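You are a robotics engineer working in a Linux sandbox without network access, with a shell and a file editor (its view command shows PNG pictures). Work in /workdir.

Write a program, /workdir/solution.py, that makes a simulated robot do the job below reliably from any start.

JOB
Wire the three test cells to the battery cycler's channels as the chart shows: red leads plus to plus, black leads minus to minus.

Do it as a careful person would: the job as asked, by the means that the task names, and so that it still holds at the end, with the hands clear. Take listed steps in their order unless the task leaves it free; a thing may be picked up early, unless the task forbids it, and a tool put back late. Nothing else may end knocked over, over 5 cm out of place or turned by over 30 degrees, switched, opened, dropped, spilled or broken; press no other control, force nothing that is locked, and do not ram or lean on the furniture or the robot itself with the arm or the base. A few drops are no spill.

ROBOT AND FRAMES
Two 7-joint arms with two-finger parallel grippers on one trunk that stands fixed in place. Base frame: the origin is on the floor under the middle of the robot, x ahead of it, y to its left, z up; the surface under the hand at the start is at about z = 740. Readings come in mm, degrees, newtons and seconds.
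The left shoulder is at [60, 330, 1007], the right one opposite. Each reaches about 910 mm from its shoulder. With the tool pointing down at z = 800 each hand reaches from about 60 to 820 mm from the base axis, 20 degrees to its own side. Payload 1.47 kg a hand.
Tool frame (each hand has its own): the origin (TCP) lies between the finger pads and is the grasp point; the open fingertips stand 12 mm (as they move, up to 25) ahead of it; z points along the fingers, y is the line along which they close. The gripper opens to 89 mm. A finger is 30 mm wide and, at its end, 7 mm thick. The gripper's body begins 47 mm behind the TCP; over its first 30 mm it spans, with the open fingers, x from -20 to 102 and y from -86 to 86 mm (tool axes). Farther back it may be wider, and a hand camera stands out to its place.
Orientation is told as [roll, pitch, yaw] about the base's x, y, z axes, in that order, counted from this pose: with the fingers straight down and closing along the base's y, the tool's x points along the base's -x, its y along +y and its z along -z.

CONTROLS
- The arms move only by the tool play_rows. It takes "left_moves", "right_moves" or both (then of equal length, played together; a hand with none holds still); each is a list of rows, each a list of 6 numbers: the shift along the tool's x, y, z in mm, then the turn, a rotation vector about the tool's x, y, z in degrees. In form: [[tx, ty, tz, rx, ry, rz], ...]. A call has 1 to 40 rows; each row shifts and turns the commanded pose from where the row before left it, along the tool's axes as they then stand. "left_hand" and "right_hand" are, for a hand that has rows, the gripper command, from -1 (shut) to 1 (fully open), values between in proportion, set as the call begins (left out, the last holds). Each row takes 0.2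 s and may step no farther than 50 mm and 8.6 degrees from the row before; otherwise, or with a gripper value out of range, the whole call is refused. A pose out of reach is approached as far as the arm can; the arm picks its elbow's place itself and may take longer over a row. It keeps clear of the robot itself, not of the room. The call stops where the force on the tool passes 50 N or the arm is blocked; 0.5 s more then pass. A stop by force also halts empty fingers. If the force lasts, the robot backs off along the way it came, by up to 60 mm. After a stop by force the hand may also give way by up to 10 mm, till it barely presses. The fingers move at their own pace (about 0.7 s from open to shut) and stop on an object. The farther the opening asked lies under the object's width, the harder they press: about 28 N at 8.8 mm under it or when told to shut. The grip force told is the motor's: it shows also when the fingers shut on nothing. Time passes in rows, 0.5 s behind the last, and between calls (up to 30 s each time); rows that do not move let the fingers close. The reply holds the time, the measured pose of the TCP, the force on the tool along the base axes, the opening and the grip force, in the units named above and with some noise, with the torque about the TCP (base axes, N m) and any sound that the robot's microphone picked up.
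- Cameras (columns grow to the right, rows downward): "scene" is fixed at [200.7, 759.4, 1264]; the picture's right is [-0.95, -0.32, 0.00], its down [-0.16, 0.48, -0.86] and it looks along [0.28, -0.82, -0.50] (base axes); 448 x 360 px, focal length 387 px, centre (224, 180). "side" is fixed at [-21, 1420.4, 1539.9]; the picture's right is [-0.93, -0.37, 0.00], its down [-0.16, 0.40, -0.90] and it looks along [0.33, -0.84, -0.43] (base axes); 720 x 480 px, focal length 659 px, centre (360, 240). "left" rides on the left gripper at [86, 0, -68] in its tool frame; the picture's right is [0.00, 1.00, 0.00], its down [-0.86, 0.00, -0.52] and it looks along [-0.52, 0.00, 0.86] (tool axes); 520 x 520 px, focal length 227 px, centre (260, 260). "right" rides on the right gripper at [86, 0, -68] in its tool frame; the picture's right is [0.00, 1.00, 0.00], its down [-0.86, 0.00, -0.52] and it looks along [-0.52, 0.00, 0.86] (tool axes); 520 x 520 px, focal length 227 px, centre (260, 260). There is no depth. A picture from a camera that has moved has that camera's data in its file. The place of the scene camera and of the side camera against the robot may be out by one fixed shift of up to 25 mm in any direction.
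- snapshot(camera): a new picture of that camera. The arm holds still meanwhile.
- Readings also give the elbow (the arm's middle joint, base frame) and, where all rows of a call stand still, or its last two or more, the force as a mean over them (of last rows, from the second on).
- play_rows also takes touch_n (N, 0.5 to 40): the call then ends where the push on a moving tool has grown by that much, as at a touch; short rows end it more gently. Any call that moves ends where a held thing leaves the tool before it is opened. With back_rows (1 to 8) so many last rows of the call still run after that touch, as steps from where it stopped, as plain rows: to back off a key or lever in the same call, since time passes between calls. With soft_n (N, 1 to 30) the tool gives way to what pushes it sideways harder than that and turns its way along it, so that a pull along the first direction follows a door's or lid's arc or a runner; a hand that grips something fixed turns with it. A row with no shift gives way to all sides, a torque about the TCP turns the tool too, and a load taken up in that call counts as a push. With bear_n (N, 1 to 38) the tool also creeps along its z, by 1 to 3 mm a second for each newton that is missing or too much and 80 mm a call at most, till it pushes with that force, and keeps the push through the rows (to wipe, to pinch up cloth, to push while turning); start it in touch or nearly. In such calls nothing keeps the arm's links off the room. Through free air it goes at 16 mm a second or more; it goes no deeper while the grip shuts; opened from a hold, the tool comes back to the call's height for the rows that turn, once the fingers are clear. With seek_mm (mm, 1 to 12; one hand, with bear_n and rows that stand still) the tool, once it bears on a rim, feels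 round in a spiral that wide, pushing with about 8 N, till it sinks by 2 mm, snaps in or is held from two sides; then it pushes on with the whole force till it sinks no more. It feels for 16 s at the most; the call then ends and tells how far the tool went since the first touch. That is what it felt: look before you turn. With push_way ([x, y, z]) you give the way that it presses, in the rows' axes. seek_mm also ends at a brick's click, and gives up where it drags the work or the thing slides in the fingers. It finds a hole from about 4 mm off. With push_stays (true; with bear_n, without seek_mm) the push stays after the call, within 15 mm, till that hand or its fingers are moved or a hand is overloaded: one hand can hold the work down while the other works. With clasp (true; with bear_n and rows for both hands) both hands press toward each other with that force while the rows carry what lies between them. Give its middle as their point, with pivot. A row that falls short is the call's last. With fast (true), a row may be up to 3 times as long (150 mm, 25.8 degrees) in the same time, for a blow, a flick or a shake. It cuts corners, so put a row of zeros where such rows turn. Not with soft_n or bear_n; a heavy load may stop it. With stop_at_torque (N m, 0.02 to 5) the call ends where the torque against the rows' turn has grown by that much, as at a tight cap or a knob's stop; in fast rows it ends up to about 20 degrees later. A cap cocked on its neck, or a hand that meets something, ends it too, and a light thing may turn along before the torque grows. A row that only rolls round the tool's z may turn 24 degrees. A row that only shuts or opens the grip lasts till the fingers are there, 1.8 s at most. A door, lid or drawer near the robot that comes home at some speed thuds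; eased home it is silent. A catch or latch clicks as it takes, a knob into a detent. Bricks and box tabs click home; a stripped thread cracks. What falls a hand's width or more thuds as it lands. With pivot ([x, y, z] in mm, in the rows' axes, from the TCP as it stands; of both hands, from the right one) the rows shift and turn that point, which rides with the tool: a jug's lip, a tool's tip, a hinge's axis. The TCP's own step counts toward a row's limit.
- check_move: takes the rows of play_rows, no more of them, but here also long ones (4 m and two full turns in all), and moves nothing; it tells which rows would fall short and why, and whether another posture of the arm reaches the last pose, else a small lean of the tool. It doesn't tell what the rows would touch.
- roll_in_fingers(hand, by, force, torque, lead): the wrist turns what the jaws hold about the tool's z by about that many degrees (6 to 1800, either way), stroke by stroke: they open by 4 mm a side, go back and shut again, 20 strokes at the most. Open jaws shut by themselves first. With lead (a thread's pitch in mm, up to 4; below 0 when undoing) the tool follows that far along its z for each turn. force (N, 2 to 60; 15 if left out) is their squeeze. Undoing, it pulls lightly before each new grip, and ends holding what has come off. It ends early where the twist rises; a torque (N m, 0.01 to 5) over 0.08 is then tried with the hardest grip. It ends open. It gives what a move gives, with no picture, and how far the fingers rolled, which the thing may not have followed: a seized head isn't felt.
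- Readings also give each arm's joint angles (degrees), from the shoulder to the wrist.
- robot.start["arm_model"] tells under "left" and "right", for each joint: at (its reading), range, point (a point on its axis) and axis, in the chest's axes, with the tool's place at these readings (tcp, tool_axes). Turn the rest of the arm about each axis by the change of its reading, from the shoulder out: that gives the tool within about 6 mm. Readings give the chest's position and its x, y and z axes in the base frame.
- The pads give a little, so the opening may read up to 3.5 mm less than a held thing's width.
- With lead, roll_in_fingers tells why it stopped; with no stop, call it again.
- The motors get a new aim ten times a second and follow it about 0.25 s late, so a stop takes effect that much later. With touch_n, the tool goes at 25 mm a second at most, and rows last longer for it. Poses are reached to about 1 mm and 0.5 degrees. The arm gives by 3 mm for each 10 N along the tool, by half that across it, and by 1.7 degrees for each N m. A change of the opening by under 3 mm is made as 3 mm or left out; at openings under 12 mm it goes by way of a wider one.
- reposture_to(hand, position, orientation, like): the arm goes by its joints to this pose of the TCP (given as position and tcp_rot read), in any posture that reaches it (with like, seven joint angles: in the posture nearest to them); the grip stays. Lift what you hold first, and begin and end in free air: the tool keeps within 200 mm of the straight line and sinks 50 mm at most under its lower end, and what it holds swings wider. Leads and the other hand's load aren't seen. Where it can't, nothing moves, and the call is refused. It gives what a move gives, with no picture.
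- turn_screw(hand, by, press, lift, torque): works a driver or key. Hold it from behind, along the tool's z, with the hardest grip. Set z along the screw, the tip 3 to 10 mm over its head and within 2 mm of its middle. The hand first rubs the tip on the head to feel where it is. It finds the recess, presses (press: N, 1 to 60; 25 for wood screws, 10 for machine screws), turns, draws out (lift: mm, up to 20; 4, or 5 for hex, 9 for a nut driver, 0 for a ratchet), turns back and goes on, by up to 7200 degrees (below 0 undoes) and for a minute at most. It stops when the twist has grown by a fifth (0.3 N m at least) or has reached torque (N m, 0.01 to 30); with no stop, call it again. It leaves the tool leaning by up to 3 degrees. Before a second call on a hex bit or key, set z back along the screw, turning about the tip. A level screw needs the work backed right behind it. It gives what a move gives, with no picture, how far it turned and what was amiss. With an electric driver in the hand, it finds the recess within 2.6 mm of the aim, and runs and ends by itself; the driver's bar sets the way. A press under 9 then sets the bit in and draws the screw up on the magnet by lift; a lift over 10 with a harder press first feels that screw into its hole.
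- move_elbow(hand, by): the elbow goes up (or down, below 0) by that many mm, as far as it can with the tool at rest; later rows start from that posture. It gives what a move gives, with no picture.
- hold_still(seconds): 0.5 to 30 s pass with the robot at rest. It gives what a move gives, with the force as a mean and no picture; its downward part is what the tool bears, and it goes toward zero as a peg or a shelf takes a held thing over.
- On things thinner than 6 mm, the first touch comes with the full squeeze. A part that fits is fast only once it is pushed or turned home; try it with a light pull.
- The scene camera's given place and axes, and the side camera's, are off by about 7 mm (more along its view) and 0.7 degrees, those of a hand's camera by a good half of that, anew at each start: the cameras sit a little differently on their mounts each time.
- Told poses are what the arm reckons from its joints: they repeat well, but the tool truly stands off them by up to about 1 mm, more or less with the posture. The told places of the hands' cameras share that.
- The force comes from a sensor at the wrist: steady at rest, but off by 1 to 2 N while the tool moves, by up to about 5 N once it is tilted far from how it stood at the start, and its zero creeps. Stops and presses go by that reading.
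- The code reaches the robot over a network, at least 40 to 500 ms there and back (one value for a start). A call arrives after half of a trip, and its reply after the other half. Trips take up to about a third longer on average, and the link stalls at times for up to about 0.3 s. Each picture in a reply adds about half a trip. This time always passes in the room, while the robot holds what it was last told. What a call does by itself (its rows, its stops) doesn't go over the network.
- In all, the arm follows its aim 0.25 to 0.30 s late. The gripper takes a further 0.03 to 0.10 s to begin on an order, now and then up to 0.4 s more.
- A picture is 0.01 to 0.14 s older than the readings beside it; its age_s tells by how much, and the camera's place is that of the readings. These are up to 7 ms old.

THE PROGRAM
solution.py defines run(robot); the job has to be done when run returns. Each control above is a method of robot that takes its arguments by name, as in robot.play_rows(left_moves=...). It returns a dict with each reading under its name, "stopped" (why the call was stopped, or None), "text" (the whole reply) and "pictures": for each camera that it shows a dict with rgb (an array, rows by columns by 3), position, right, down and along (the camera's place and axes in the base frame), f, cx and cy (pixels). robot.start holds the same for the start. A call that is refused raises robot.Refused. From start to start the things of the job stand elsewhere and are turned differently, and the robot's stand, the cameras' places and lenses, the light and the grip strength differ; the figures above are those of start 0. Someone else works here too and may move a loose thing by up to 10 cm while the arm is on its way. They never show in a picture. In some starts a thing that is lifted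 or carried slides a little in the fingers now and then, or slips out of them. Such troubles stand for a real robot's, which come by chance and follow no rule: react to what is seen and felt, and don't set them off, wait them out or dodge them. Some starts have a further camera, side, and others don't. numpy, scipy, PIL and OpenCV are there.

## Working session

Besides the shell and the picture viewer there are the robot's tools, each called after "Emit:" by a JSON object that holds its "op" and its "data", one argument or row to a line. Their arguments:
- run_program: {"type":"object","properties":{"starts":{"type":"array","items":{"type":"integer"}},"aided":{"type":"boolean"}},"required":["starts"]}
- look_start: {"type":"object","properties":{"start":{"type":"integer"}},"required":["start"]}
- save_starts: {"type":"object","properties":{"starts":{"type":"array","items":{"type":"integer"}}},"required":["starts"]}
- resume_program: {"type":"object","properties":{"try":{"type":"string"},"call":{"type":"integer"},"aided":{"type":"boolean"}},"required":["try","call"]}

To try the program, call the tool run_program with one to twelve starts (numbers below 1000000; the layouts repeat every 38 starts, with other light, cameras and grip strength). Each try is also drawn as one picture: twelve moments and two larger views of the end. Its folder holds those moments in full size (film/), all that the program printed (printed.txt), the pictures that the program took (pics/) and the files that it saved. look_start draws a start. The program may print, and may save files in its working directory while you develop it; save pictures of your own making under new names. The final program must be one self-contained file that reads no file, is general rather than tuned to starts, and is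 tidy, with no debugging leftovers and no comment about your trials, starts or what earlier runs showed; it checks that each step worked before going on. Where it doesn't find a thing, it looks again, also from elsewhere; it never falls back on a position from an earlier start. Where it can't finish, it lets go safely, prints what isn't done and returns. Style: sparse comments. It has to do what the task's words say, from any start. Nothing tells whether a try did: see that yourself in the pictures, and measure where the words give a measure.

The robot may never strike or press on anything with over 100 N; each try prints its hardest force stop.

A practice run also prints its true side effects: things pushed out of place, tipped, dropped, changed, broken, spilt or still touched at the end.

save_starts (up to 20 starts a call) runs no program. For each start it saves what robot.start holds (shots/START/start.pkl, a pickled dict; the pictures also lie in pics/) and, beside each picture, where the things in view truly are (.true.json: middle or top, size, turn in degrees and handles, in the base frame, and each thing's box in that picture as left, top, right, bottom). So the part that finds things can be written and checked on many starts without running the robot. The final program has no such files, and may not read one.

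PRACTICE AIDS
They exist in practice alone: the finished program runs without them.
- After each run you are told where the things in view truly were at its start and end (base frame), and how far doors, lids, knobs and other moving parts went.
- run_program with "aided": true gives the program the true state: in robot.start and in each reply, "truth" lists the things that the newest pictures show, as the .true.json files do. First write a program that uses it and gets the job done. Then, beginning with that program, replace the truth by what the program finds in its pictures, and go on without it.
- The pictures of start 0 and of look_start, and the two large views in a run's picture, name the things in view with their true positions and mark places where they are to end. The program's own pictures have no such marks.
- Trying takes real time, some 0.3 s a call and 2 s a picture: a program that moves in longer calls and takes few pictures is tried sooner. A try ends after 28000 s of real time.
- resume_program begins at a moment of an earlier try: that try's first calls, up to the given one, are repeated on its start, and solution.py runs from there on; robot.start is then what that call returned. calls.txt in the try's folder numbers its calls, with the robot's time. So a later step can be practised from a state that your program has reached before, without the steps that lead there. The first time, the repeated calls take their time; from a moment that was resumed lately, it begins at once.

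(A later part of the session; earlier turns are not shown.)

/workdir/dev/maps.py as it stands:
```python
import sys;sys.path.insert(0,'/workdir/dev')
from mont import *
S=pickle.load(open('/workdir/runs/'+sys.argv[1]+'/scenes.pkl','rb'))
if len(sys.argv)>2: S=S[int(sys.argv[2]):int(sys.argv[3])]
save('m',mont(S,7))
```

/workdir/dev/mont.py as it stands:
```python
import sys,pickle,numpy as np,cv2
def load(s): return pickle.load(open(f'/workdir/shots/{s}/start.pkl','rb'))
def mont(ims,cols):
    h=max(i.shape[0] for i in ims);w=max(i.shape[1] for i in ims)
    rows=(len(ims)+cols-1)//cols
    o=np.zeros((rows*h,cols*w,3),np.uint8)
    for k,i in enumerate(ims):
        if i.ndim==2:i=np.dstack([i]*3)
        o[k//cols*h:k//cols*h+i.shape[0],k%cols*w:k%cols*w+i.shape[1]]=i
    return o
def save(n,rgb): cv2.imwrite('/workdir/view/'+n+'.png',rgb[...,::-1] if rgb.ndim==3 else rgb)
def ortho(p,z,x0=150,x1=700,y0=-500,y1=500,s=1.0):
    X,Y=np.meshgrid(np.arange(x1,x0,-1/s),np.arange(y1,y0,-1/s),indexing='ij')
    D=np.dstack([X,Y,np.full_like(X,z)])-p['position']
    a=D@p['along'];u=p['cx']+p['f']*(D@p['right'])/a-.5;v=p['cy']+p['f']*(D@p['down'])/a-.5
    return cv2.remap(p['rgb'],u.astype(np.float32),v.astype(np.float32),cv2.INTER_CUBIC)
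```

```bash
cd /workdir; grep -v '^\[pic' runs/012_start0/notes.txt | sed 's/ M \[[^]]*\]//; s/stopped in row.*force on the tool changed.*got/TOUCH/' | cut -c1-150 | grep -v '^unload' | head -130; python3 dev/maps.py 012_start0
```

```text
[('A', '3'), ('B', '1'), ('D', '4')] [565.5 302.7 789.9   4.1] [566.6   7.8 790.1   1.5] [ 582.4 -281.2  789.9    0.5] [ 1.6 -4.6  3.4 -0.2  0.3 -0.6]
===== black [510.7 -20.7 746.5] -> CH 3 -
at black [510.6 -21.1 746.5] -0.9 blocked 0.0
grip 113.8 r [505.5, -21.5, 766.6] [0.0, 0.0, -1.2] F [-0.1, 0.1, 0.2] w 12.7 27.9 
refit [0, 1, 2, 3, 6, 7] [ 0.  -0.2  0.  -0.1]
in 6.6 129.3 r [535.6, -50.0, 810.4] [-0.1, 0.2, 1.4] F [-4.8, -1.4, 1.3] w 12.7 27.6 
home 24 18.9 131.3 r [548.0, -49.4, 810.4] [-0.3, 0.5, 1.4] F [-12.6, -4.5, 3.8] w 12.7 27.9  heard: snap
===== red [473.7 107.6 746.5] -> CH 3 +
at red [473.9 108.1 746.5] 11.6 blocked 0.0
grip 152.1 l [469.6, 106.8, 765.6] [0.0, -0.3, 11.6] F [-0.3, -0.4, 0.2] w 12.7 27.5 
refit [0, 1, 2, 6, 7] [-0.   0.6  0.   0.3]
in 7.0 172.7 l [535.2, -11.7, 809.0] [0.3, 0.0, 1.6] F [-4.0, -1.2, 0.5] w 12.7 27.6 
home 24 19.5 174.7 l [547.8, -11.4, 809.3] [0.4, 0.3, 1.6] F [-9.4, 0.4, 2.5] w 12.7 27.7  heard: snap
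home 27 19.9 175.6 l [548.2, -11.5, 809.3] [0.6, 0.5, 1.6] F [-16.4, 2.3, 6.0] w 12.7 27.5 
===== black [480.4 227.1 746.5] -> cell B -
at black [480.4 227.6 746.5] 9.7 blocked 0.0
grip 193.8 l [476.0, 226.8, 766.0] [-0.2, 0.1, 9.6] F [-0.4, -0.5, 0.0] w 12.7 28.0 
refit [0, 1, 2] [0.3 0.1 0.  0.1]
in 7.0 210.5 l [538.2, 243.6, 809.3] [-0.1, 0.3, 4.1] F [-4.0, -1.1, 1.3] w 12.7 27.9 
home 24 19.5 212.4 l [550.8, 244.2, 809.5] [-0.1, 0.6, 4.1] F [-11.0, -0.5, 4.3] w 12.7 27.4  heard: snap
===== black [489.1 176.4 746.5] -> CH 1 -
at black [494.8 173.3 746.5] 12.1 blocked 0.0
grip 228.9 l [491.1, 172.6, 766.1] [0.1, -0.1, 12.2] F [-0.5, -0.8, -0.6] w 12.7 27.2 
refit [2, 3] [ 0.7  0.1  0.  -0.1]
in 7.0 247.1 l [532.8, 102.2, 809.5] [-0.1, 0.3, 1.8] F [-3.8, -0.2, 1.9] w 12.7 27.9 
home 24 19.4 248.9 l [545.3, 102.5, 809.7] [0.0, 0.5, 1.7] F [-11.6, 0.8, 5.5] w 12.7 28.5  heard: snap
===== red [400.7 270.5 746.5] -> CH 1 +
at red [403.1 270.2 746.5] -20.4 blocked 0.0
grip 266.0 l [399.6, 271.3, 765.2] [0.2, -0.2, -20.6] F [-0.4, -0.4, -0.5] w 12.7 28.0 
refit [2, 3] [ 0.3 -0.4  0.  -0. ]
in 3.6 289.2 l [528.8, 139.5, 808.3] [0.1, 0.7, 2.0] F [-1.1, -0.3, 0.0] w 12.7 28.3 TOUCH
TROUBLE a plug didn't go home in CH 1 +
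===== red [484.7  57.5 746.5] -> cell A +
at red [501.1  52.6 746.5] 41.2 blocked 0.0
grip 321.9 l [496.7, 49.8, 765.8] [0.1, 0.0, 41.0] F [-0.4, -0.3, 0.0] w 12.7 28.0 
refit [2] [ 0.9 -0.3  0.   0. ]
refit [1, 2] [ 0.1 -0.   0.  -0.1]
in 1.4 353.3 l [525.4, 356.6, 808.4] [-0.1, 0.6, 3.8] F [-1.1, -0.6, 0.5] w 12.7 28.1 TOUCH
TROUBLE a plug didn't go home in cell A +
===== black [ 513.6 -319.5  746.5] -> cell D -
at black [ 513.7 -320.4  746.5] 8.8 blocked 0.0
grip 395.2 r [509.7, -321.3, 766.1] [0.3, 0.1, 9.1] F [-0.4, -0.3, -0.6] w 12.7 28.2 
refit [0, 1] [-0.   0.4  0.  -0. ]
in 7.1 411.0 r [551.0, -338.2, 809.7] [-0.3, 0.2, 0.3] F [-6.4, -1.1, 1.2] w 12.7 28.0 
home 24 18.6 413.0 r [562.7, -338.1, 809.8] [-0.4, 0.6, 0.3] F [-14.6, -2.3, 4.5] w 12.7 28.3  heard: snap
===== red [ 478.6 -210.5  746.5] -> cell D +
at red [ 478.7 -210.6  746.5] 29.7 blocked 0.0
grip 427.8 r [474.8, -212.8, 765.8] [-0.1, 0.2, 29.5] F [-0.8, -0.3, -0.6] w 12.7 27.6 
refit [0] [ 0.   0.2  0.  -0. ]
refit [0, 1] [-0.2 -0.4  0.   0.1]
in 7.0 451.0 r [550.4, -300.3, 809.0] [-0.3, -0.1, 0.6] F [-5.1, -2.4, 1.4] w 12.7 27.9 
home 24 19.4 452.8 r [562.9, -299.9, 809.1] [-0.3, 0.2, 0.7] F [-11.3, -2.5, 3.4] w 12.7 27.8  heard: snap
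===== red [420.9 319.  746.5] -> cell B +
at red [412.3 313.5 746.5] 17.9 blocked 48.9
SHIFT red [412.3 313.5 746.5] 17.9 hold [427.5 318.4 746.5] 17.9 20.0 goal [407.5 338.4 746.5] 15.0 7.1
held 473.7 l [427.4, 317.8, 765.7] [-0.3, 0.2, 17.8] F [-0.5, -0.6, -0.1] w 13.3 28.3 
drawn 476.6 l [408.0, 337.6, 769.7] [-0.3, 0.1, 15.0] F [-0.8, -0.4, -0.1] w 13.3 27.8 
at red [393.5 333.5 746.5] 15.4 blocked 0.0
grip 490.7 l [389.5, 331.5, 765.7] [-0.2, 0.1, 15.4] F [-0.8, -0.7, -0.3] w 12.7 27.5 
refit [0] [-0.5  0.3  0.   0. ]
refit [0, 1] [0.1 0.4 0.  0.1]
in 7.5 515.4 l [536.5, 281.6, 809.3] [0.2, 0.3, 3.9] F [-5.1, -2.1, 2.0] w 12.7 27.3 
home 24 19.5 517.4 l [548.6, 282.3, 809.7] [0.2, 0.6, 3.9] F [-9.8, -2.0, 4.4] w 12.7 27.8  heard: snap
home 27 19.7 518.3 l [548.8, 282.3, 809.8] [0.3, 0.8, 4.0] F [-17.5, -1.8, 7.9] w 12.7 28.4 
===== black [507.6 -72.6 746.5] -> cell A -
at black [516.3 -75.2 746.5] 9.9 blocked 292.9
SHIFT black [516.3 -75.2 746.5] 9.9 hold [502.5 -77.6 746.5] 9.9 20.0 goal [ 502.5 -117.6  746.5] 9.9 16.2
held 538.4 l [501.9, -77.1, 766.0] [-0.1, 0.3, 9.9] F [-0.6, 0.0, 1.2] w 12.7 28.2 
drawn 541.8 l [501.7, -117.8, 769.3] [-0.1, 0.4, 9.9] F [-1.0, 0.1, -0.3] w 12.7 28.0 
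at black [ 518.  -116.4  746.5] 2.3 blocked 0.0
grip 556.5 l [514.1, -116.9, 766.1] [0.2, -0.1, 2.4] F [-0.7, -0.5, 0.0] w 12.7 28.0 
refit [0] [-0.2 -0.4  0.   0. ]
refit [] [0. 0. 0. 0.]
refit [0, 1] [0.  0.2 0.  0. ]
in 6.9 598.3 l [532.9, 319.4, 809.8] [0.2, 0.3, 3.9] F [-4.1, -0.5, 0.0] w 12.7 27.6 
home 24 19.4 600.0 l [545.4, 320.2, 809.8] [0.2, 0.4, 3.9] F [-9.9, -0.9, 4.2] w 12.7 27.7  heard: snap
home 27 19.9 601.2 l [546.0, 320.3, 809.8] [0.2, 0.6, 3.8] F [-14.9, -1.6, 6.3] w 12.7 27.6 
===== red [ 458.5 -158.1  746.5] -> CH 4 +
at red [ 459.4 -158.6  746.5] 26.8 blocked 0.0
grip 622.8 r [456.0, -161.4, 766.0] [-0.2, -0.3, 26.5] F [-0.9, -0.4, -0.1] w 12.7 28.0 
refit [2, 3] [-1.2 -0.6  0.  -0.1]
in 7.1 640.8 r [537.0, -88.3, 809.5] [0.2, 0.1, 1.7] F [-3.7, -1.5, 1.0] w 12.7 27.6 
home 24 18.2 642.6 r [548.2, -87.8, 809.7] [0.0, 0.5, 1.6] F [-10.4, -4.0, 3.1] w 12.7 27.8 
home 27 20.0 643.7 r [550.1, -87.7, 809.6] [0.0, 0.6, 1.7] F [-15.1, -5.3, 4.7] w 12.7 28.0  heard: snap
===== black [ 520.4 -371.4  746.5] -> CH 4 -
at black [ 537.3 -374.4  746.5] 21.1 blocked 135.8
SHIFT black [ 537.3 -374.4  746.5] 21.1 hold [ 524.2 -379.5  746.5] 21.1 20.0 goal [ 524.2 -409.5  746.5] 15.0 7.5
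held 660.5 r [524.3, -379.4, 766.7] [0.2, 0.3, 20.9] F [-0.8, -0.1, -0.1] w 12.7 28.0 
drawn 663.5 r [524.9, -409.9, 771.1] [0.0, 0.2, 15.0] F [-0.4, -0.2, -0.6] w 12.7 28.0 
at black [ 539.1 -406.8  746.5] 6.8 blocked 0.0
grip 680.0 r [535.1, -407.2, 765.6] [0.0, 0.2, 6.7] F [-0.7, -0.1, -0.6] w 12.7 28.0 
refit [3] [ 0.4  0.7  0.  -0. ]
refit [2, 3] [-0.3 -0.6  0.  -0.1]
in 7.3 709.5 r [538.2, -126.0, 809.4] [-0.1, 0.3, 1.4] F [-6.0, 0.0, 0.2] w 12.7 28.1 
home 24 19.1 711.2 r [550.1, -125.6, 809.5] [-0.3, 0.6, 1.3] F [-13.1, -3.1, 3.8] w 12.7 27.8  heard: snap
===== red [413.5 270.2 746.5] -> CH 1 +
at red [481.5 229.5 746.5] 1.7 blocked 321.6
SHIFT red [481.5 229.5 746.5] 1.7 hold [350.6 253.8 746.5] -34.3 14.0 goal [260.6 303.8 746.5] -15.0 50.0
held 744.4 l [350.2, 254.4, 766.7] [0.1, 0.0, -34.4] F [-0.6, -0.5, 0.2] w 2.3 28.0 
drawn 748.6 l [298.3, 283.8, 770.2] [0.1, -0.3, -23.4] F [-0.2, -0.9, 0.0] w 2.3 27.7  left hand out of reach, approached as far as the arm can: row 2
at red [430.  223.  746.5] -12.1 blocked 495.6
SHIFT red [430.  223.  746.5] -12.1 hold [357.  246.6 746.5] -27.1 14.0 goal [307.  286.6 746.5] -15.0 16.0
held 767.9 l [356.8, 246.9, 766.5] [0.2, 0.4, -26.8] F [-0.2, -0.2, 0.3] w 2.9 28.2 
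drawn 772.1 l [306.6, 286.2, 770.7] [0.1, 0.1, -14.9] F [-0.5, -0.7, -0.1] w 2.9 27.7 
at red [386.1 230.6 746.5] -34.8 blocked 294.0
SHIFT red [386.1 230.6 746.5] -34.8 hold [347.8 257.9 746.5] -37.8 14.0 goal [317.8 287.9 746.5] -15.0 10.7
held 794.6 l [347.4, 258.5, 766.6] [-0.1, 0.4, -37.5] F [-0.3, -0.2, 0.2] w 3.1 27.5 
drawn 798.0 l [317.2, 288.5, 770.8] [0.1, 0.1, -14.8] F [-0.6, -0.8, -0.1] w 3.1 28.4 
at red [369.4 240.7 746.5] -41.6 blocked 324.9
SHIFT red [369.4 240.7 746.5] -41.6 hold [351.5 256.7 746.5] -41.6 20.0 goal [351.5 286.7 746.5] -15.0 7.5
held 816.8 l [351.2, 257.5, 767.0] [0.0, 0.3, -41.6] F [-0.8, -0.3, 0.4] w 12.7 28.0 
drawn 819.8 l [351.1, 287.3, 770.5] [0.0, 0.3, -15.0] F [-0.6, -0.6, -0.1] w 12.7 27.8 
at red [378.2 253.5 746.5] -36.9 blocked 157.8
SHIFT red [378.2 253.5 746.5] -36.9 hold [375.  255.9 746.5] -36.9 20.0 goal [395.  275.9 746.5] -15.0 7.1
held 839.6 l [374.5, 256.4, 766.4] [0.3, 0.0, -36.7] F [-0.6, -0.5, -0.2] w 12.7 27.3 
drawn 842.4 l [394.8, 276.4, 770.7] [0.3, 0.0, -15.1] F [-0.9, -0.5, -0.2] w 12.7 28.1 
at red [401.7 263.3 746.5] -27.2 blocked 0.3
grip 857.8 l [397.7, 265.0, 765.8] [-0.4, 0.0, -27.2] F [-0.6, -0.5, 0.1] w 12.7 28.2 
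refit [2, 3] [1.  0.1 0.  0. ]
in 7.0 878.8 l [531.9, 140.0, 809.3] [0.1, -0.1, 1.7] F [-4.5, 1.1, 2.0] w 12.7 28.3 
home 24 19.5 880.6 l [544.5, 140.1, 809.3] [0.2, 0.2, 1.7] F [-10.1, 3.3, 3.8] w 12.7 28.0  heard: snap
===== red [533.3  46.2 746.5] -> cell A +
at red [542.5  39.6 746.5] 55.7 blocked 0.0
SHIFT red [542.5  39.6 746.5] 55.7 hold [463.8  23.8 746.5] -52.3 14.0 goal [343.8  33.8 746.5] -15.0 34.7
held 905.4 l [464.2, 24.6, 765.1] [0.1, -0.1, -52.6] F [-0.8, -0.3, 0.0] w 3.1 6.9 
drawn 907.9 l [456.9, 24.1, 769.6] [-0.1, 0.2, -49.6] F [0.1, -1.1, 0.1] w 3.1 6.6 TOUCH
at red [543.7  40.5 746.5] 54.9 blocked 0.0
SHIFT red [543.7  40.5 746.5] 54.9 hold [494.5  43.3 746.5] 102.9 14.0 goal [444.5  73.3 746.5] 165.0 98.6
held 941.4 l [494.1, 42.3, 766.3] [0.3, 0.5, 103.1] F [-0.3, -0.1, 0.0] w 3.6 27.8 
drawn 945.5 l [443.9, 72.3, 770.4] [0.4, -0.1, 165.4] F [0.0, -0.4, -0.3] w 3.6 27.9 
```

View /workdir/view/m.png

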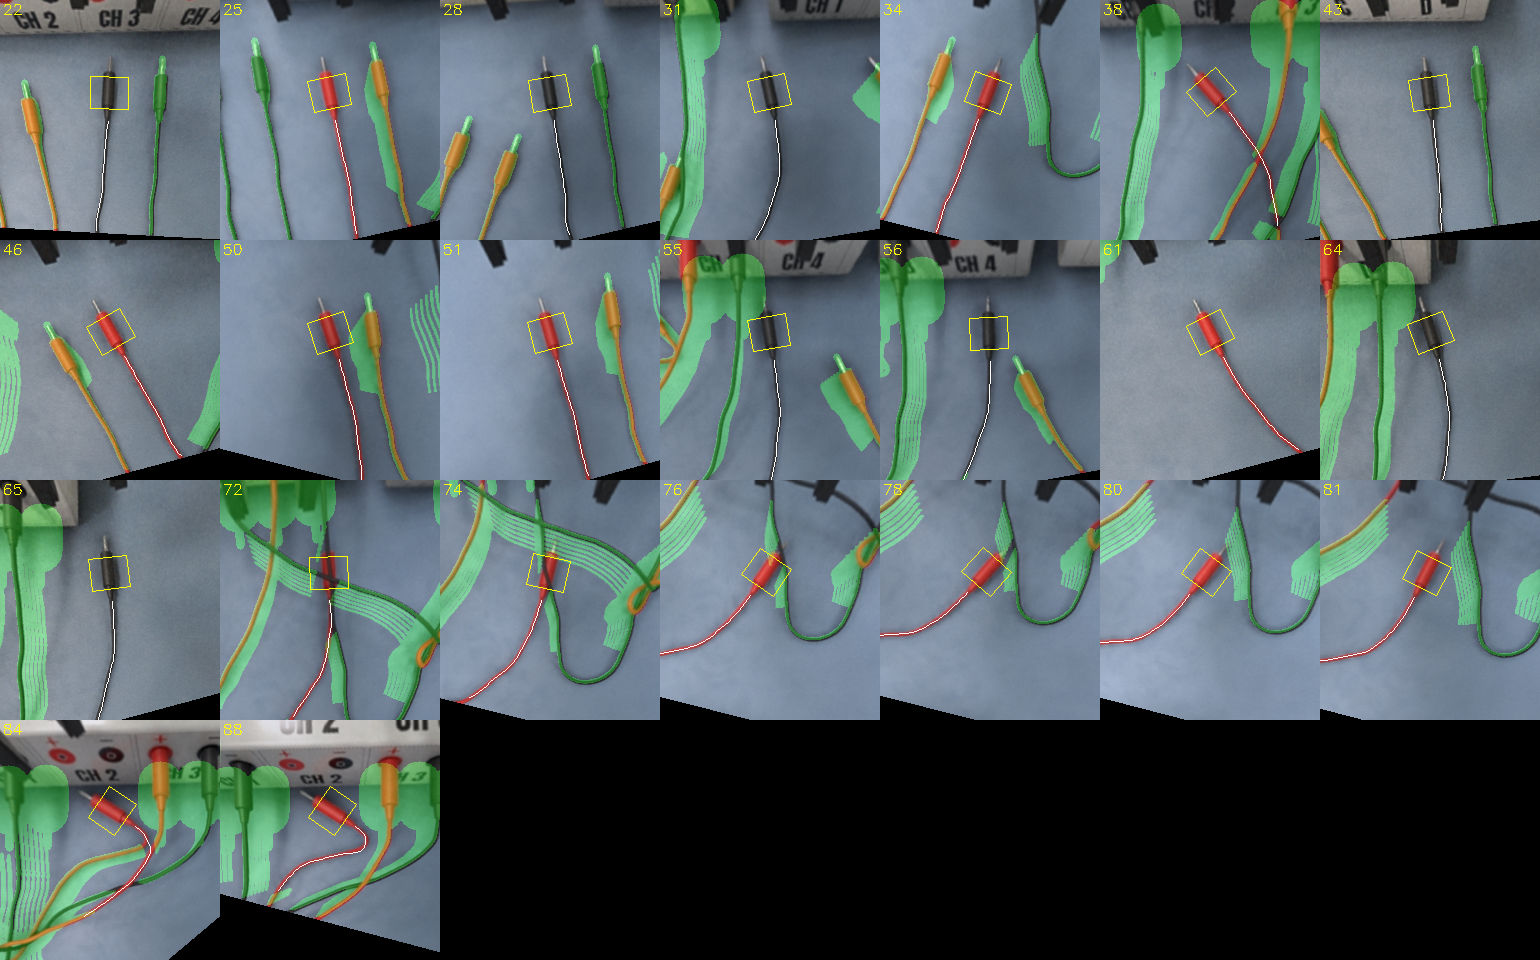

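```bash
cd /workdir; ls dev runs; wc -l dev/*.py; cat dev/p1_vision.py
```

```text
dev:
base.py
build.sh
cal0.py
cal1.py
dbg.py
e1.py
e2.py
e3.py
e4.py
e5.py
e6.py
e7.py
ld.py
maps.py
mont.py
p1_vision.py
p2_plugs.py
p2b_chart.py
p3_motion.py
p4_plan.py
p5_job.py
scenes.py
show.py
t1.py
t10.py
t11.py
t2.py
t3.py
t4.py
t5.py
t6.py
t7.py
t8.py
t9.py

runs:
002_start0
003_start0
003_start1
003_start5
004_start0
005_start0
006_start0
007_start10
007_start11
007_start12
007_start14
007_start15
007_start17
007_start19
007_start2
007_start4
007_start8
008_start0
009_start0
010_start0
011_start1
012_start0
   35 dev/base.py
   32 dev/cal0.py
   47 dev/cal1.py
   41 dev/dbg.py
   41 dev/e1.py
   17 dev/e2.py
   26 dev/e3.py
   13 dev/e4.py
   20 dev/e5.py
  107 dev/e6.py
   10 dev/e7.py
   16 dev/ld.py
    5 dev/maps.py
   16 dev/mont.py
  262 dev/p1_vision.py
  143 dev/p2_plugs.py
   67 dev/p2b_chart.py
  109 dev/p3_motion.py
   69 dev/p4_plan.py
  328 dev/p5_job.py
    5 dev/scenes.py
   15 dev/show.py
   26 dev/t1.py
   13 dev/t10.py
   18 dev/t11.py
   15 dev/t2.py
   15 dev/t3.py
   20 dev/t4.py
   25 dev/t5.py
   22 dev/t6.py
    8 dev/t7.py
   15 dev/t8.py
   15 dev/t9.py
 1616 total
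"""Wires the test cells to the cycler's channels as the chart shows.

Lengths are in mm, angles in degrees, forces in N; places are in the base frame.
"""
import itertools

import cv2
import numpy as np
from scipy import ndimage
from scipy.optimize import least_squares, linear_sum_assignment
from scipy.spatial.transform import Rotation

UP = np.array([0.0, 0.0, 1.0])
TABLE_Z = 740.0
SOCKET_Z = 790.0
SOCKET_PITCH = 38.0
DISC_RADIUS = 9.4
PLUG_Z = TABLE_Z + 6.5
FINGERTIP_ROW = 288
CHART_LEAN = np.radians(30.0)
RED, BLACK = "red", "black"

BARREL_WIDTH = 12.7
PIN_TIP = 35.0
CORD_LENGTH = 450.0
GRIP_BACK = 4.0
FINGERS = (-16, 16, 19)
PIN_LANE = (18, 42, 9)

GRASP_Z = TABLE_Z + 26.2
CARRY_Z = TABLE_Z + 110.0
HOVER_Z = TABLE_Z + 140.0
ARM_REACH = 700.0
OPENING = 20.0
GUARD = 6.0
MAX_FAILURES = 8


def heading(yaw):
    return np.array([np.cos(np.radians(yaw)), np.sin(np.radians(yaw)), 0.0])


def yaw_of(vector):
    return float(np.degrees(np.arctan2(vector[1], vector[0])))


def wrap(angle):
    return (angle + 180.0) % 360.0 - 180.0


def tool_axes(roll=0.0, pitch=0.0, yaw=0.0):
    return Rotation.from_euler("xyz", [roll, pitch, yaw], degrees=True).as_matrix() @ np.diag([-1.0, 1.0, -1.0])


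def turned(rotation_vector):
    return Rotation.from_rotvec(rotation_vector, degrees=True).as_matrix()


def redness(rgb):
    return (rgb[..., 0] - rgb[..., 1:].max(-1)) / (rgb.max(-1) + 10.0)


class Camera:
    """Where a hand's camera sits in the tool frame: as told, plus a measured correction."""

    def __init__(self, picture, position, axes):
        self.offset = axes.T @ (picture["position"] - position)
        told = axes.T @ np.column_stack([picture["right"], picture["down"], picture["along"]])
        self.axes = Rotation.from_matrix(told).as_matrix()
        self.f = picture["f"]
        self.centre = np.array([picture["cx"], picture["cy"]]) - 0.5
        self.correction = np.zeros(6)

    def mount(self):
        return self.offset + self.axes @ self.correction[:3], self.axes @ turned(self.correction[3:])


class View:
    """A hand camera's picture, with the tool's pose and opening when it was taken."""

    def __init__(self, rgb, camera, position, axes, width):
        self.rgb = np.asarray(rgb, np.float32)
        self.camera, self.position, self.axes, self.width = camera, position, axes, width

    def eye(self):
        offset, axes = self.camera.mount()
        return self.position + self.axes @ offset, self.axes @ axes

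    def project(self, points):
        origin, axes = self.eye()
        local = (np.asarray(points) - origin) @ axes
        return self.camera.f * local[..., :2] / np.maximum(local[..., 2:], 1e-3) + self.camera.centre

    def sample(self, points, image=None, outside=np.nan):
        image = self.rgb if image is None else image
        uv = np.clip(self.project(points), -9.0, 9999.0).astype(np.float32)
        flat = uv.reshape(-1, 2)
        padded = np.pad(flat, ((0, -len(flat) % 1024), (0, 0))).reshape(-1, 1024, 2)
        values = cv2.remap(image, padded, None, cv2.INTER_LINEAR, borderValue=(outside,) * 4)
        return values.reshape(-1, *image.shape[2:])[:len(flat)].reshape(uv.shape[:-1] + image.shape[2:])


# ---------------------------------------------------------------- sockets

class Panel:
    """A box's row of sockets: plus, minus, plus, ... from the left; yaw points into the box."""

    def __init__(self, count, pose):
        self.count, self.pose = count, np.array(pose, float)

    @property
    def yaw(self):
        return self.pose[3]

    def point(self, right, up=0.0, out=0.0):
        right, up, out = (np.asarray(a, float)[..., None] for a in (right, up, out))
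        return self.pose[:3] + right * heading(self.yaw - 90) + up * UP - out * heading(self.yaw)

    def offset(self, index):
        return (index - (self.count - 1) / 2) * SOCKET_PITCH

    def socket(self, index):
        return self.point(self.offset(index))

    def covers(self, points, margin=0.0):
        """Whether places lie within the box, or behind it."""
        offsets = points - self.pose[:3]
        half_width = self.count * SOCKET_PITCH / 2 + 20.0
        return (offsets @ heading(self.yaw) > -margin) & (np.abs(offsets @ heading(self.yaw + 90)) < half_width + margin)


def disc_scores(view, centres, yaw):
    """How much each place looks like the middle of a red, and of a black, disc on a light face."""
    turn = np.radians([0, 50, 130, 180, 225, 270, 315])
    ring = np.cos(turn)[:, None] * heading(yaw - 90) + np.sin(turn)[:, None] * UP
    inner = view.sample(centres[..., None, :] + 0.65 * DISC_RADIUS * ring)
    outer = view.sample(centres[..., None, :] + 1.4 * DISC_RADIUS * ring)
    contrast = (outer[..., 1] - inner[..., 1]) / (outer[..., 1].mean(-1, keepdims=True) + 10.0)
    score = np.nan_to_num((contrast.mean(-1) + contrast.min(-1)) / 2).clip(0)
    red = np.nan_to_num(redness(inner).mean(-1) / 0.3).clip(0, 1)
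    return score * red, score * (1 - red)


def find_panels(view):
    """The left holder, the cycler and the right holder, or None unless all three show."""
    step, corner = 2.0, np.array([400.0, -650.0])
    xs, ys = np.meshgrid(np.arange(corner[0], 850, step), np.arange(corner[1], 650, step), indexing="ij")
    maps = disc_scores(view, np.dstack([xs, ys, np.full_like(xs, SOCKET_Z)]), 0.0)
    maps = [ndimage.grey_dilation(m, size=3) for m in maps]
    peaks = np.argwhere((maps[0] == ndimage.maximum_filter(maps[0], 9)) & (maps[0] > 0.15))
    seeds = peaks[np.argsort(-maps[0][tuple(peaks.T)])[:400]] * step + corner
    panels = []
    for count in (8, 4, 4):
        best = (0.0, None)
        for yaw, scale, first in itertools.product(range(-36, 37, 2), (0.96, 0.98, 1.0, 1.02, 1.04), (0, 2)):
            along = (np.arange(count) - first) * SOCKET_PITCH * scale
            places = seeds[:, None] + along[:, None] * heading(yaw - 90)[:2]
            cells = ((places - corner) / step).T
            score = np.mean([ndimage.map_coordinates(maps[i % 2], cells[:, i], order=1) for i in range(count)], 0)
            if len(score) and score.max() > best[0]:
                best = (score.max(), [*places[score.argmax()].mean(0), SOCKET_Z, yaw])
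        if best[0] < 0.25:
            return None
        panels.append(Panel(count, best[1]))
        across = (np.dstack([xs, ys]) - panels[-1].pose[:2]) @ heading(panels[-1].yaw - 90)[:2]
        for m in maps:
            m[np.abs(across) < (count + 1) * SOCKET_PITCH / 2] = 0
    panels.sort(key=lambda p: -p.pose[1])
    return panels if panels[1].count == 8 else None


def measure_socket(view, panel, index, reach):
    """The pixel of a socket's middle, from its disc's rim, or None if too little of it shows."""
    centre = np.array([panel.offset(index), 0.0])
    sight = view.eye()[0] - panel.socket(index)
    distance = np.linalg.norm(sight)
    if distance > 480 or -sight @ heading(panel.yaw) < 0.35 * distance:
        return None
    if reach > 2:
        right, up = np.meshgrid(*[np.arange(-reach, reach + 0.1, 1.0)] * 2)
        score = disc_scores(view, panel.point(centre[0] + right, up), panel.yaw)[index % 2]
        score = cv2.GaussianBlur(score, (0, 0), 1.5)
        if score.max() < 0.2:
            return None
        centre += [right.flat[score.argmax()], up.flat[score.argmax()]]
    turn = np.linspace(0, 2 * np.pi, 48, endpoint=False)
    rays = np.column_stack([np.cos(turn), np.sin(turn)])
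    radii = DISC_RADIUS + np.arange(-3.5, 3.51, 0.25)
    for _ in range(3):
        spots = centre + rays[:, None] * radii[:, None]
        colours = view.sample(panel.point(spots[..., 0], spots[..., 1]))
        green = colours[..., 1]
        inner, outer = green[:, :5].mean(1), green[:, -5:].mean(1)
        light = np.percentile(np.nan_to_num(outer), 75)
        good = (outer > 0.8 * light) & (inner < 0.7 * outer)
        good &= (redness(colours[:, :5]).mean(1) > 0.2) == (index % 2 == 0)
        if good.sum() < 28:
            return None
        share = (outer[good, None] - green[good]) / (outer - inner)[good, None]
        rim = radii[0] - 0.125 + 0.25 * share.sum(1) - DISC_RADIUS
        design = np.column_stack([rays[good], np.ones(good.sum())])
        keep = np.ones(len(rim), bool)
        for limit in (1.5, 0.8, 0.5):
            fit = np.linalg.lstsq(design[keep], rim[keep], rcond=None)[0]
            keep = np.abs(rim - design @ fit) < limit
            if keep.sum() < 26:
                return None
        centre = centre + fit[:2]
    if abs(fit[2]) > 1.2:
        return None
    return view.project(panel.point(*centre))


def socket_sightings(views, panels, reach):
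    sightings = []
    for view, panel in itertools.product(views, panels):
        found = {i: measure_socket(view, panel, i, reach) for i in range(panel.count)}
        found = {i: uv for i, uv in found.items() if uv is not None}
        if found:
            sightings.append((view, panel, np.array(list(found)), np.array(list(found.values()))))
    return sightings


def calibrate(camera, views, panels):
    """Fits the camera's mount and the panels to the sockets seen; returns the median miss in pixels."""
    prior = np.concatenate([np.zeros(6)] + [p.pose for p in panels])
    spread = np.array([5, 5, 10, 0.5, 0.5, 0.5] + [30, 30, 0.5, 10] * len(panels))

    def misses(x):
        camera.correction = x[:6].copy()
        for k, panel in enumerate(panels):
            panel.pose = x[6 + 4 * k:10 + 4 * k].copy()
        pixels = [(view.project(panel.socket(i)) - uv).ravel() for view, panel, i, uv in sightings]
        return np.concatenate(pixels + [0.15 * (x - prior) / spread])

    x = prior.copy()
    x[:6] = camera.correction
    for reach in (16, 8, 0):
        sightings = socket_sightings(views, panels, reach)
        if sum(len(s[2]) for s in sightings) < 12:
            return np.inf
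        x = least_squares(misses, x, loss="soft_l1", f_scale=0.3, x_scale=spread).x
        left = misses(x)[:-len(x)]
    return float(np.median(np.abs(left)))


def refit(panel, view, indices):
    """Corrects a panel's place from these of its sockets; returns the ones that showed."""
    prior = panel.pose.copy()

    def misses(x):
        panel.pose = prior + [x[0], x[1], 0.0, x[2]]
        pixels = view.project(panel.socket(np.array(list(found)))) - list(found.values())
        return np.r_[pixels.ravel(), 0.3 * x / [10.0, 10.0, 1.0]]

    for reach in (12, 0):
        found = {i: measure_socket(view, panel, i, reach) for i in indices}
        found = {i: uv for i, uv in found.items() if uv is not None}
        if not found or np.abs(misses(least_squares(misses, np.zeros(3), loss="soft_l1", f_scale=0.5).x)).max() > 2:
            panel.pose = prior
            return []
    return list(found)
```

```bash
cd /workdir; cat dev/p2_plugs.py dev/p3_motion.py
```

```text
# ---------------------------------------------------------------- plugs

class Plug:
    """A plug lying on the table: the middle of its barrel, and the way its pin points."""

    def __init__(self, colour, centre, yaw, score=1.0):
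        self.colour, self.centre, self.yaw, self.score = colour, np.array([*centre[:2], PLUG_Z]), wrap(yaw), score
        self.awkward, self.shifts = False, 0

    def point(self, ahead, left=0.0):
        ahead, left = (np.asarray(a, float)[..., None] for a in (ahead, left))
        return self.centre + ahead * heading(self.yaw) + left * heading(self.yaw + 90)


def distinct(plugs):
    """The best sighting of each plug, best first."""
    kept = []
    for plug in sorted(plugs, key=lambda p: -p.score):
        if all(np.linalg.norm(other.point([-12, 0, 12]) - plug.centre, axis=1).min() > 10 for other in kept):
            kept.append(plug)
    return kept


def plug_pattern():
    """Points on and round a plug, as (ahead, left), with weights that sum to 1 on a plug of one colour."""
    parts = [(np.arange(-15.5, 16, 2.2), [-5, -2.5, 0, 2.5, 5], 1.0),
             (np.arange(-15.5, 16, 2.2), [-10, -8, 8, 10], -0.5),
             ([19, 21, 23], [-5.5, -3.5, 3.5, 5.5], -0.4),
             ([20, 23, 26, 29, 32], [0], -0.1),
             ([-19, -21, -23], [-2, 0, 2], 0.3),
             ([-26, -29, -32], [0], 0.2),
             ([-21, -24, -27, -30], [-6, 6], -0.5)]
    points = [list(itertools.product(ahead, left)) for ahead, left, _ in parts]
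    return np.concatenate(points), np.concatenate([[w / len(p)] * len(p) for p, (_, _, w) in zip(points, parts)])


class TableMap:
    """The table round a view's camera from straight above, at 1 mm a cell: where red and black things are."""

    def __init__(self, view, panels, reach=240):
        self.view = view
        self.corner = view.eye()[0][:2] - reach
        cells = np.stack(np.meshgrid(*[np.arange(2 * reach)] * 2, indexing="ij"), -1)
        points = np.dstack([cells + self.corner, np.full(cells.shape[:2], PLUG_Z)])
        rgb = view.sample(points)
        self.seen = ~np.isnan(rgb[..., 0]) & (view.project(points)[..., 1] < FINGERTIP_ROW)
        for panel in panels:
            self.seen &= ~panel.covers(points, margin=2.0)
        rgb[~self.seen] = 0
        rgb = cv2.GaussianBlur(rgb, (0, 0), 0.6)
        shade = rgb[..., 1:].mean(-1) + 5.0
        table = ndimage.grey_closing(ndimage.median_filter(shade, 5), size=31)
        warmth = np.log((rgb[..., 0] + 5.0) / (rgb[..., 2] + 5.0))
        warmth = (warmth - np.median(warmth[self.seen] if self.seen.any() else 0)).clip(0, 0.22)
        self.solid = ((0.62 - shade / table + warmth) / 0.2).clip(0, 1) * self.seen
        red = ((redness(rgb) - 0.08) / 0.17).clip(0, 1)
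        self.maps = {RED: self.solid * red, BLACK: self.solid * (1 - red)}

    def at(self, image, points):
        cells = np.moveaxis(np.asarray(points)[..., :2] - self.corner, -1, 0)
        return ndimage.map_coordinates(image, cells, output=np.float32, order=1)

    def best_fits(self, colour, centres, yaws):
        """For each centre, the best score of the plug pattern and its yaw."""
        pattern, weights = plug_pattern()
        turned_patterns = np.array([pattern @ [heading(yaw)[:2], heading(yaw + 90)[:2]] for yaw in yaws])
        scores = self.at(self.maps[colour], centres[:, None, None] + turned_patterns) @ weights - 0.5
        return scores.max(1), np.asarray(yaws)[scores.argmax(1)]

    def plugs(self):
        found = []
        for colour, image in self.maps.items():
            thick = ndimage.uniform_filter(image, 7)[::3, ::3] > 0.8
            seeds = (np.argwhere(thick) * 3 + self.corner)[:3000]
            scores, yaws = self.best_fits(colour, seeds, np.arange(0, 360, 12.0))
            while len(seeds) and scores.max() > 0.35:
                centre, yaw = seeds[scores.argmax()], yaws[scores.argmax()]
                scores[np.linalg.norm(seeds - centre, axis=1) < 8] = 0
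                for step in (1.0, 0.4):
                    near = centre + step * np.array(list(itertools.product(range(-3, 4), repeat=2)))
                    score, turn = self.best_fits(colour, near, yaw + 2 * step * np.arange(-4, 5))
                    best = score > score.max() - 0.01
                    centre, yaw = near[best].mean(0), turn[best].mean()
                found.append(Plug(colour, centre, yaw, score.max()))
        return [plug for plug in distinct(found) if plug.score > 0.55 and self.shows(plug)]

    def shows(self, plug):
        """Whether a plug there would show whole, and steeply enough for its shadow not to blur its outline."""
        sight = plug.centre - self.view.eye()[0]
        steep = abs(sight @ heading(plug.yaw + 90)) < -0.6 * sight[2] and np.linalg.norm(sight[:2]) < -0.85 * sight[2]
        return steep and self.at(self.seen, plug.point([-32, -32, 20, 20], [-8, 8, -8, 8])).min() > 0.9

    def cord(self, plug, length=130.0, step=5.0):
        """The plug's cord as far as it shows, traced back from the plug as (point, yaw toward the plug)."""
        point, yaw, path = plug.point(-27.0), plug.yaw, []
        turns = np.arange(-24.0, 25.0, 3.0)
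        for _ in range(int(length / step)):
            rays = point - np.array([heading(yaw + turn) for turn in turns])[:, None] * np.arange(3.0, 14.0)[:, None]
            beside = 2.0 * np.array([heading(yaw + turn + 90) for turn in turns])[:, None]
            own = (2 * self.at(self.maps[plug.colour], rays) + self.at(self.solid, rays + beside)
                   + self.at(self.solid, rays - beside) + self.at(self.solid, rays)).mean(1) / 5
            if own.max() < 0.25:
                break
            yaw += turns[np.argmax(own - 0.1 * (turns / 24) ** 2)]
            point = point - step * heading(yaw)
            path.append((point, yaw))
        return path

    def draw(self, image, points, thickness, value):
        cells = np.rint(np.asarray(points)[:, 1::-1] - self.corner[::-1]).astype(np.int32)
        cv2.polylines(image, [cells], False, value, thickness)

    def clutter(self, plug, others, filled):
        """Where a finger coming down might meet anything but this plug and its own cord.

        One picture doesn't tell a cord's height, so near filled sockets it counts at every height it may hang at.
        """
        foreign = (self.solid > 0.6).astype(np.uint8)
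        self.draw(foreign, plug.point([-13, 9]), 22, 0)
        self.draw(foreign, [plug.point(32), plug.point(-27), *[point for point, _ in self.cord(plug)]], 11, 0)
        foreign = cv2.morphologyEx(foreign, cv2.MORPH_OPEN, np.ones((2, 2), np.uint8)).astype(np.float32)
        hanging = np.zeros(foreign.shape, np.uint8)
        for socket in filled:
            self.draw(hanging, socket.point([0, 60]), 330, 1)
        clutter, eye = foreign.copy(), self.view.eye()[0]
        for z in np.arange(PLUG_Z + 7, SOCKET_Z, 7):
            scale = (eye[2] - z) / (eye[2] - PLUG_Z)
            shift = (1 - scale) * (eye[:2] - self.corner)[::-1]
            raised = cv2.warpAffine(foreign, np.column_stack([scale * np.eye(2), shift]), foreign.shape)
            clutter = np.maximum(clutter, raised * hanging)
        for other in others:
            self.draw(clutter, other.point([-27, 34]), 5, 1)
        for socket in filled:
            self.draw(clutter, socket.point([0, 25]), 44, 1)
            self.draw(clutter, socket.point([0, 60]), 8, 1)
        return clutter

    def overlap(self, image, places, yaw, *areas):
        """How many square mm of the image lie in these (rear, front, half width) areas, set at each place."""
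        spots = np.concatenate([np.mgrid[rear:front + 0.1:2, -half:half + 0.1:2].reshape(2, -1).T for rear, front, half in areas])
        return 4 * self.at(image, np.asarray(places)[..., None, :] + spots @ [heading(yaw), heading(yaw + 90)]).sum(-1)


# ---------------------------------------------------------------- arms

class Trouble(Exception):
    """A step didn't work."""


def at_height(place, z):
    return np.array([place[0], place[1], z])


def down(yaw):
    return np.array([0.0, 0.0, yaw])


class Arm:
    """One arm. Rows add to the commanded pose, so that pose is kept as `aim` and `aim_angles`."""

    def __init__(self, robot, side):
        self.robot, self.side, self.reply = robot, side, robot.start
        self.sign = 1 if side == "left" else -1
        self.shoulder = np.add(robot.start["arm_model"][side]["point"][0], robot.start["chest position"])
        self.camera = None
        self.aim, self.aim_angles = self.read("position"), self.read("tcp_rot")

    def read(self, name):
        return np.array(self.reply[f"{self.side}_{name}"], float)

    @property
    def position(self):
        return self.read("position")

    @property
    def angles(self):
        return self.aim_angles + wrap(self.read("tcp_rot") - self.aim_angles)

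    @property
    def axes(self):
        return tool_axes(*self.angles)

    @property
    def width(self):
        return float(self.read("width"))

    def stretch(self, places):
        return np.linalg.norm((np.asarray(places) - self.shoulder)[..., :2], axis=-1)

    def wrist_yaw(self, yaw):
        """The same yaw, counted the way this wrist can turn to it."""
        return self.sign * ((self.sign * yaw + 90.0) % 360.0 - 90.0)

    @staticmethod
    def rows(start, start_angles, position, angles, step, turn_step):
        way, turn = position - start, angles - start_angles
        count = int(max(np.linalg.norm(way) / step, np.abs(turn).sum() / turn_step)) + 1
        axes = [tool_axes(*start_angles + turn * i / count) for i in range(count + 1)]
        return [[*(now.T @ way / count).tolist(), *Rotation.from_matrix(now.T @ then).as_rotvec(degrees=True).tolist()]
                for now, then in zip(axes, axes[1:])]

    def move(self, position, angles=None, step=40.0, width=None, **options):
        """Goes straight toward a pose; returns whether it got there without a stop."""
        position = np.array(position, float)
        angles = self.aim_angles if angles is None else np.array(angles, float)
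        start, start_angles = self.aim, self.aim_angles
        rows = self.rows(start, start_angles, position, angles, step, 7.5)
        if width is not None:
            options[f"{self.side}_hand"] = float(np.clip(width / 44.5 - 1, -1, 1))
        for first in range(0, len(rows), 40):
            self.reply = self.robot.play_rows(**{f"{self.side}_moves": rows[first:first + 40]}, **options)
            if self.reply["stopped"] or "out of reach" in self.reply["text"]:
                self.aim_angles = (start_angles + angles) / 2
                self.relax()
                return False
        self.aim, self.aim_angles = position, angles
        return True

    def relax(self):
        self.aim, self.aim_angles = self.position, self.angles

    def settle(self, position, angles):
        """Takes out what is left between the measured pose and the wanted one, in free air."""
        for _ in range(2):
            if np.linalg.norm(self.position - position) > 0.8 or np.abs(self.angles - angles).max() > 0.6:
                self.relax()
                self.move(position, angles, touch_n=GUARD)

    def reaches(self, *poses):
        """Whether the tool can go through these (position, angles) one after the other."""
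        poses = [(self.aim, self.aim_angles), *poses]
        rows = [row for start, end in zip(poses, poses[1:]) for row in self.rows(*start, *end, 1000.0, 90.0)]
        return "fall short" not in self.robot.check_move(**{f"{self.side}_moves": rows})["text"]

    def grip(self, width):
        self.move(self.aim, width=width)
        return self.width

    def rise(self, z):
        self.move(at_height(self.aim, max(self.aim[2], z)))

    def force(self):
        self.reply = self.robot.hold_still(seconds=0.5)
        return self.read("contact_force")

    def look(self):
        self.force()
        picture = self.robot.snapshot(camera=self.side)["pictures"][self.side]
        self.camera = self.camera or Camera(picture, self.position, self.axes)
        return View(picture["rgb"], self.camera, self.position, self.axes, self.width)
```

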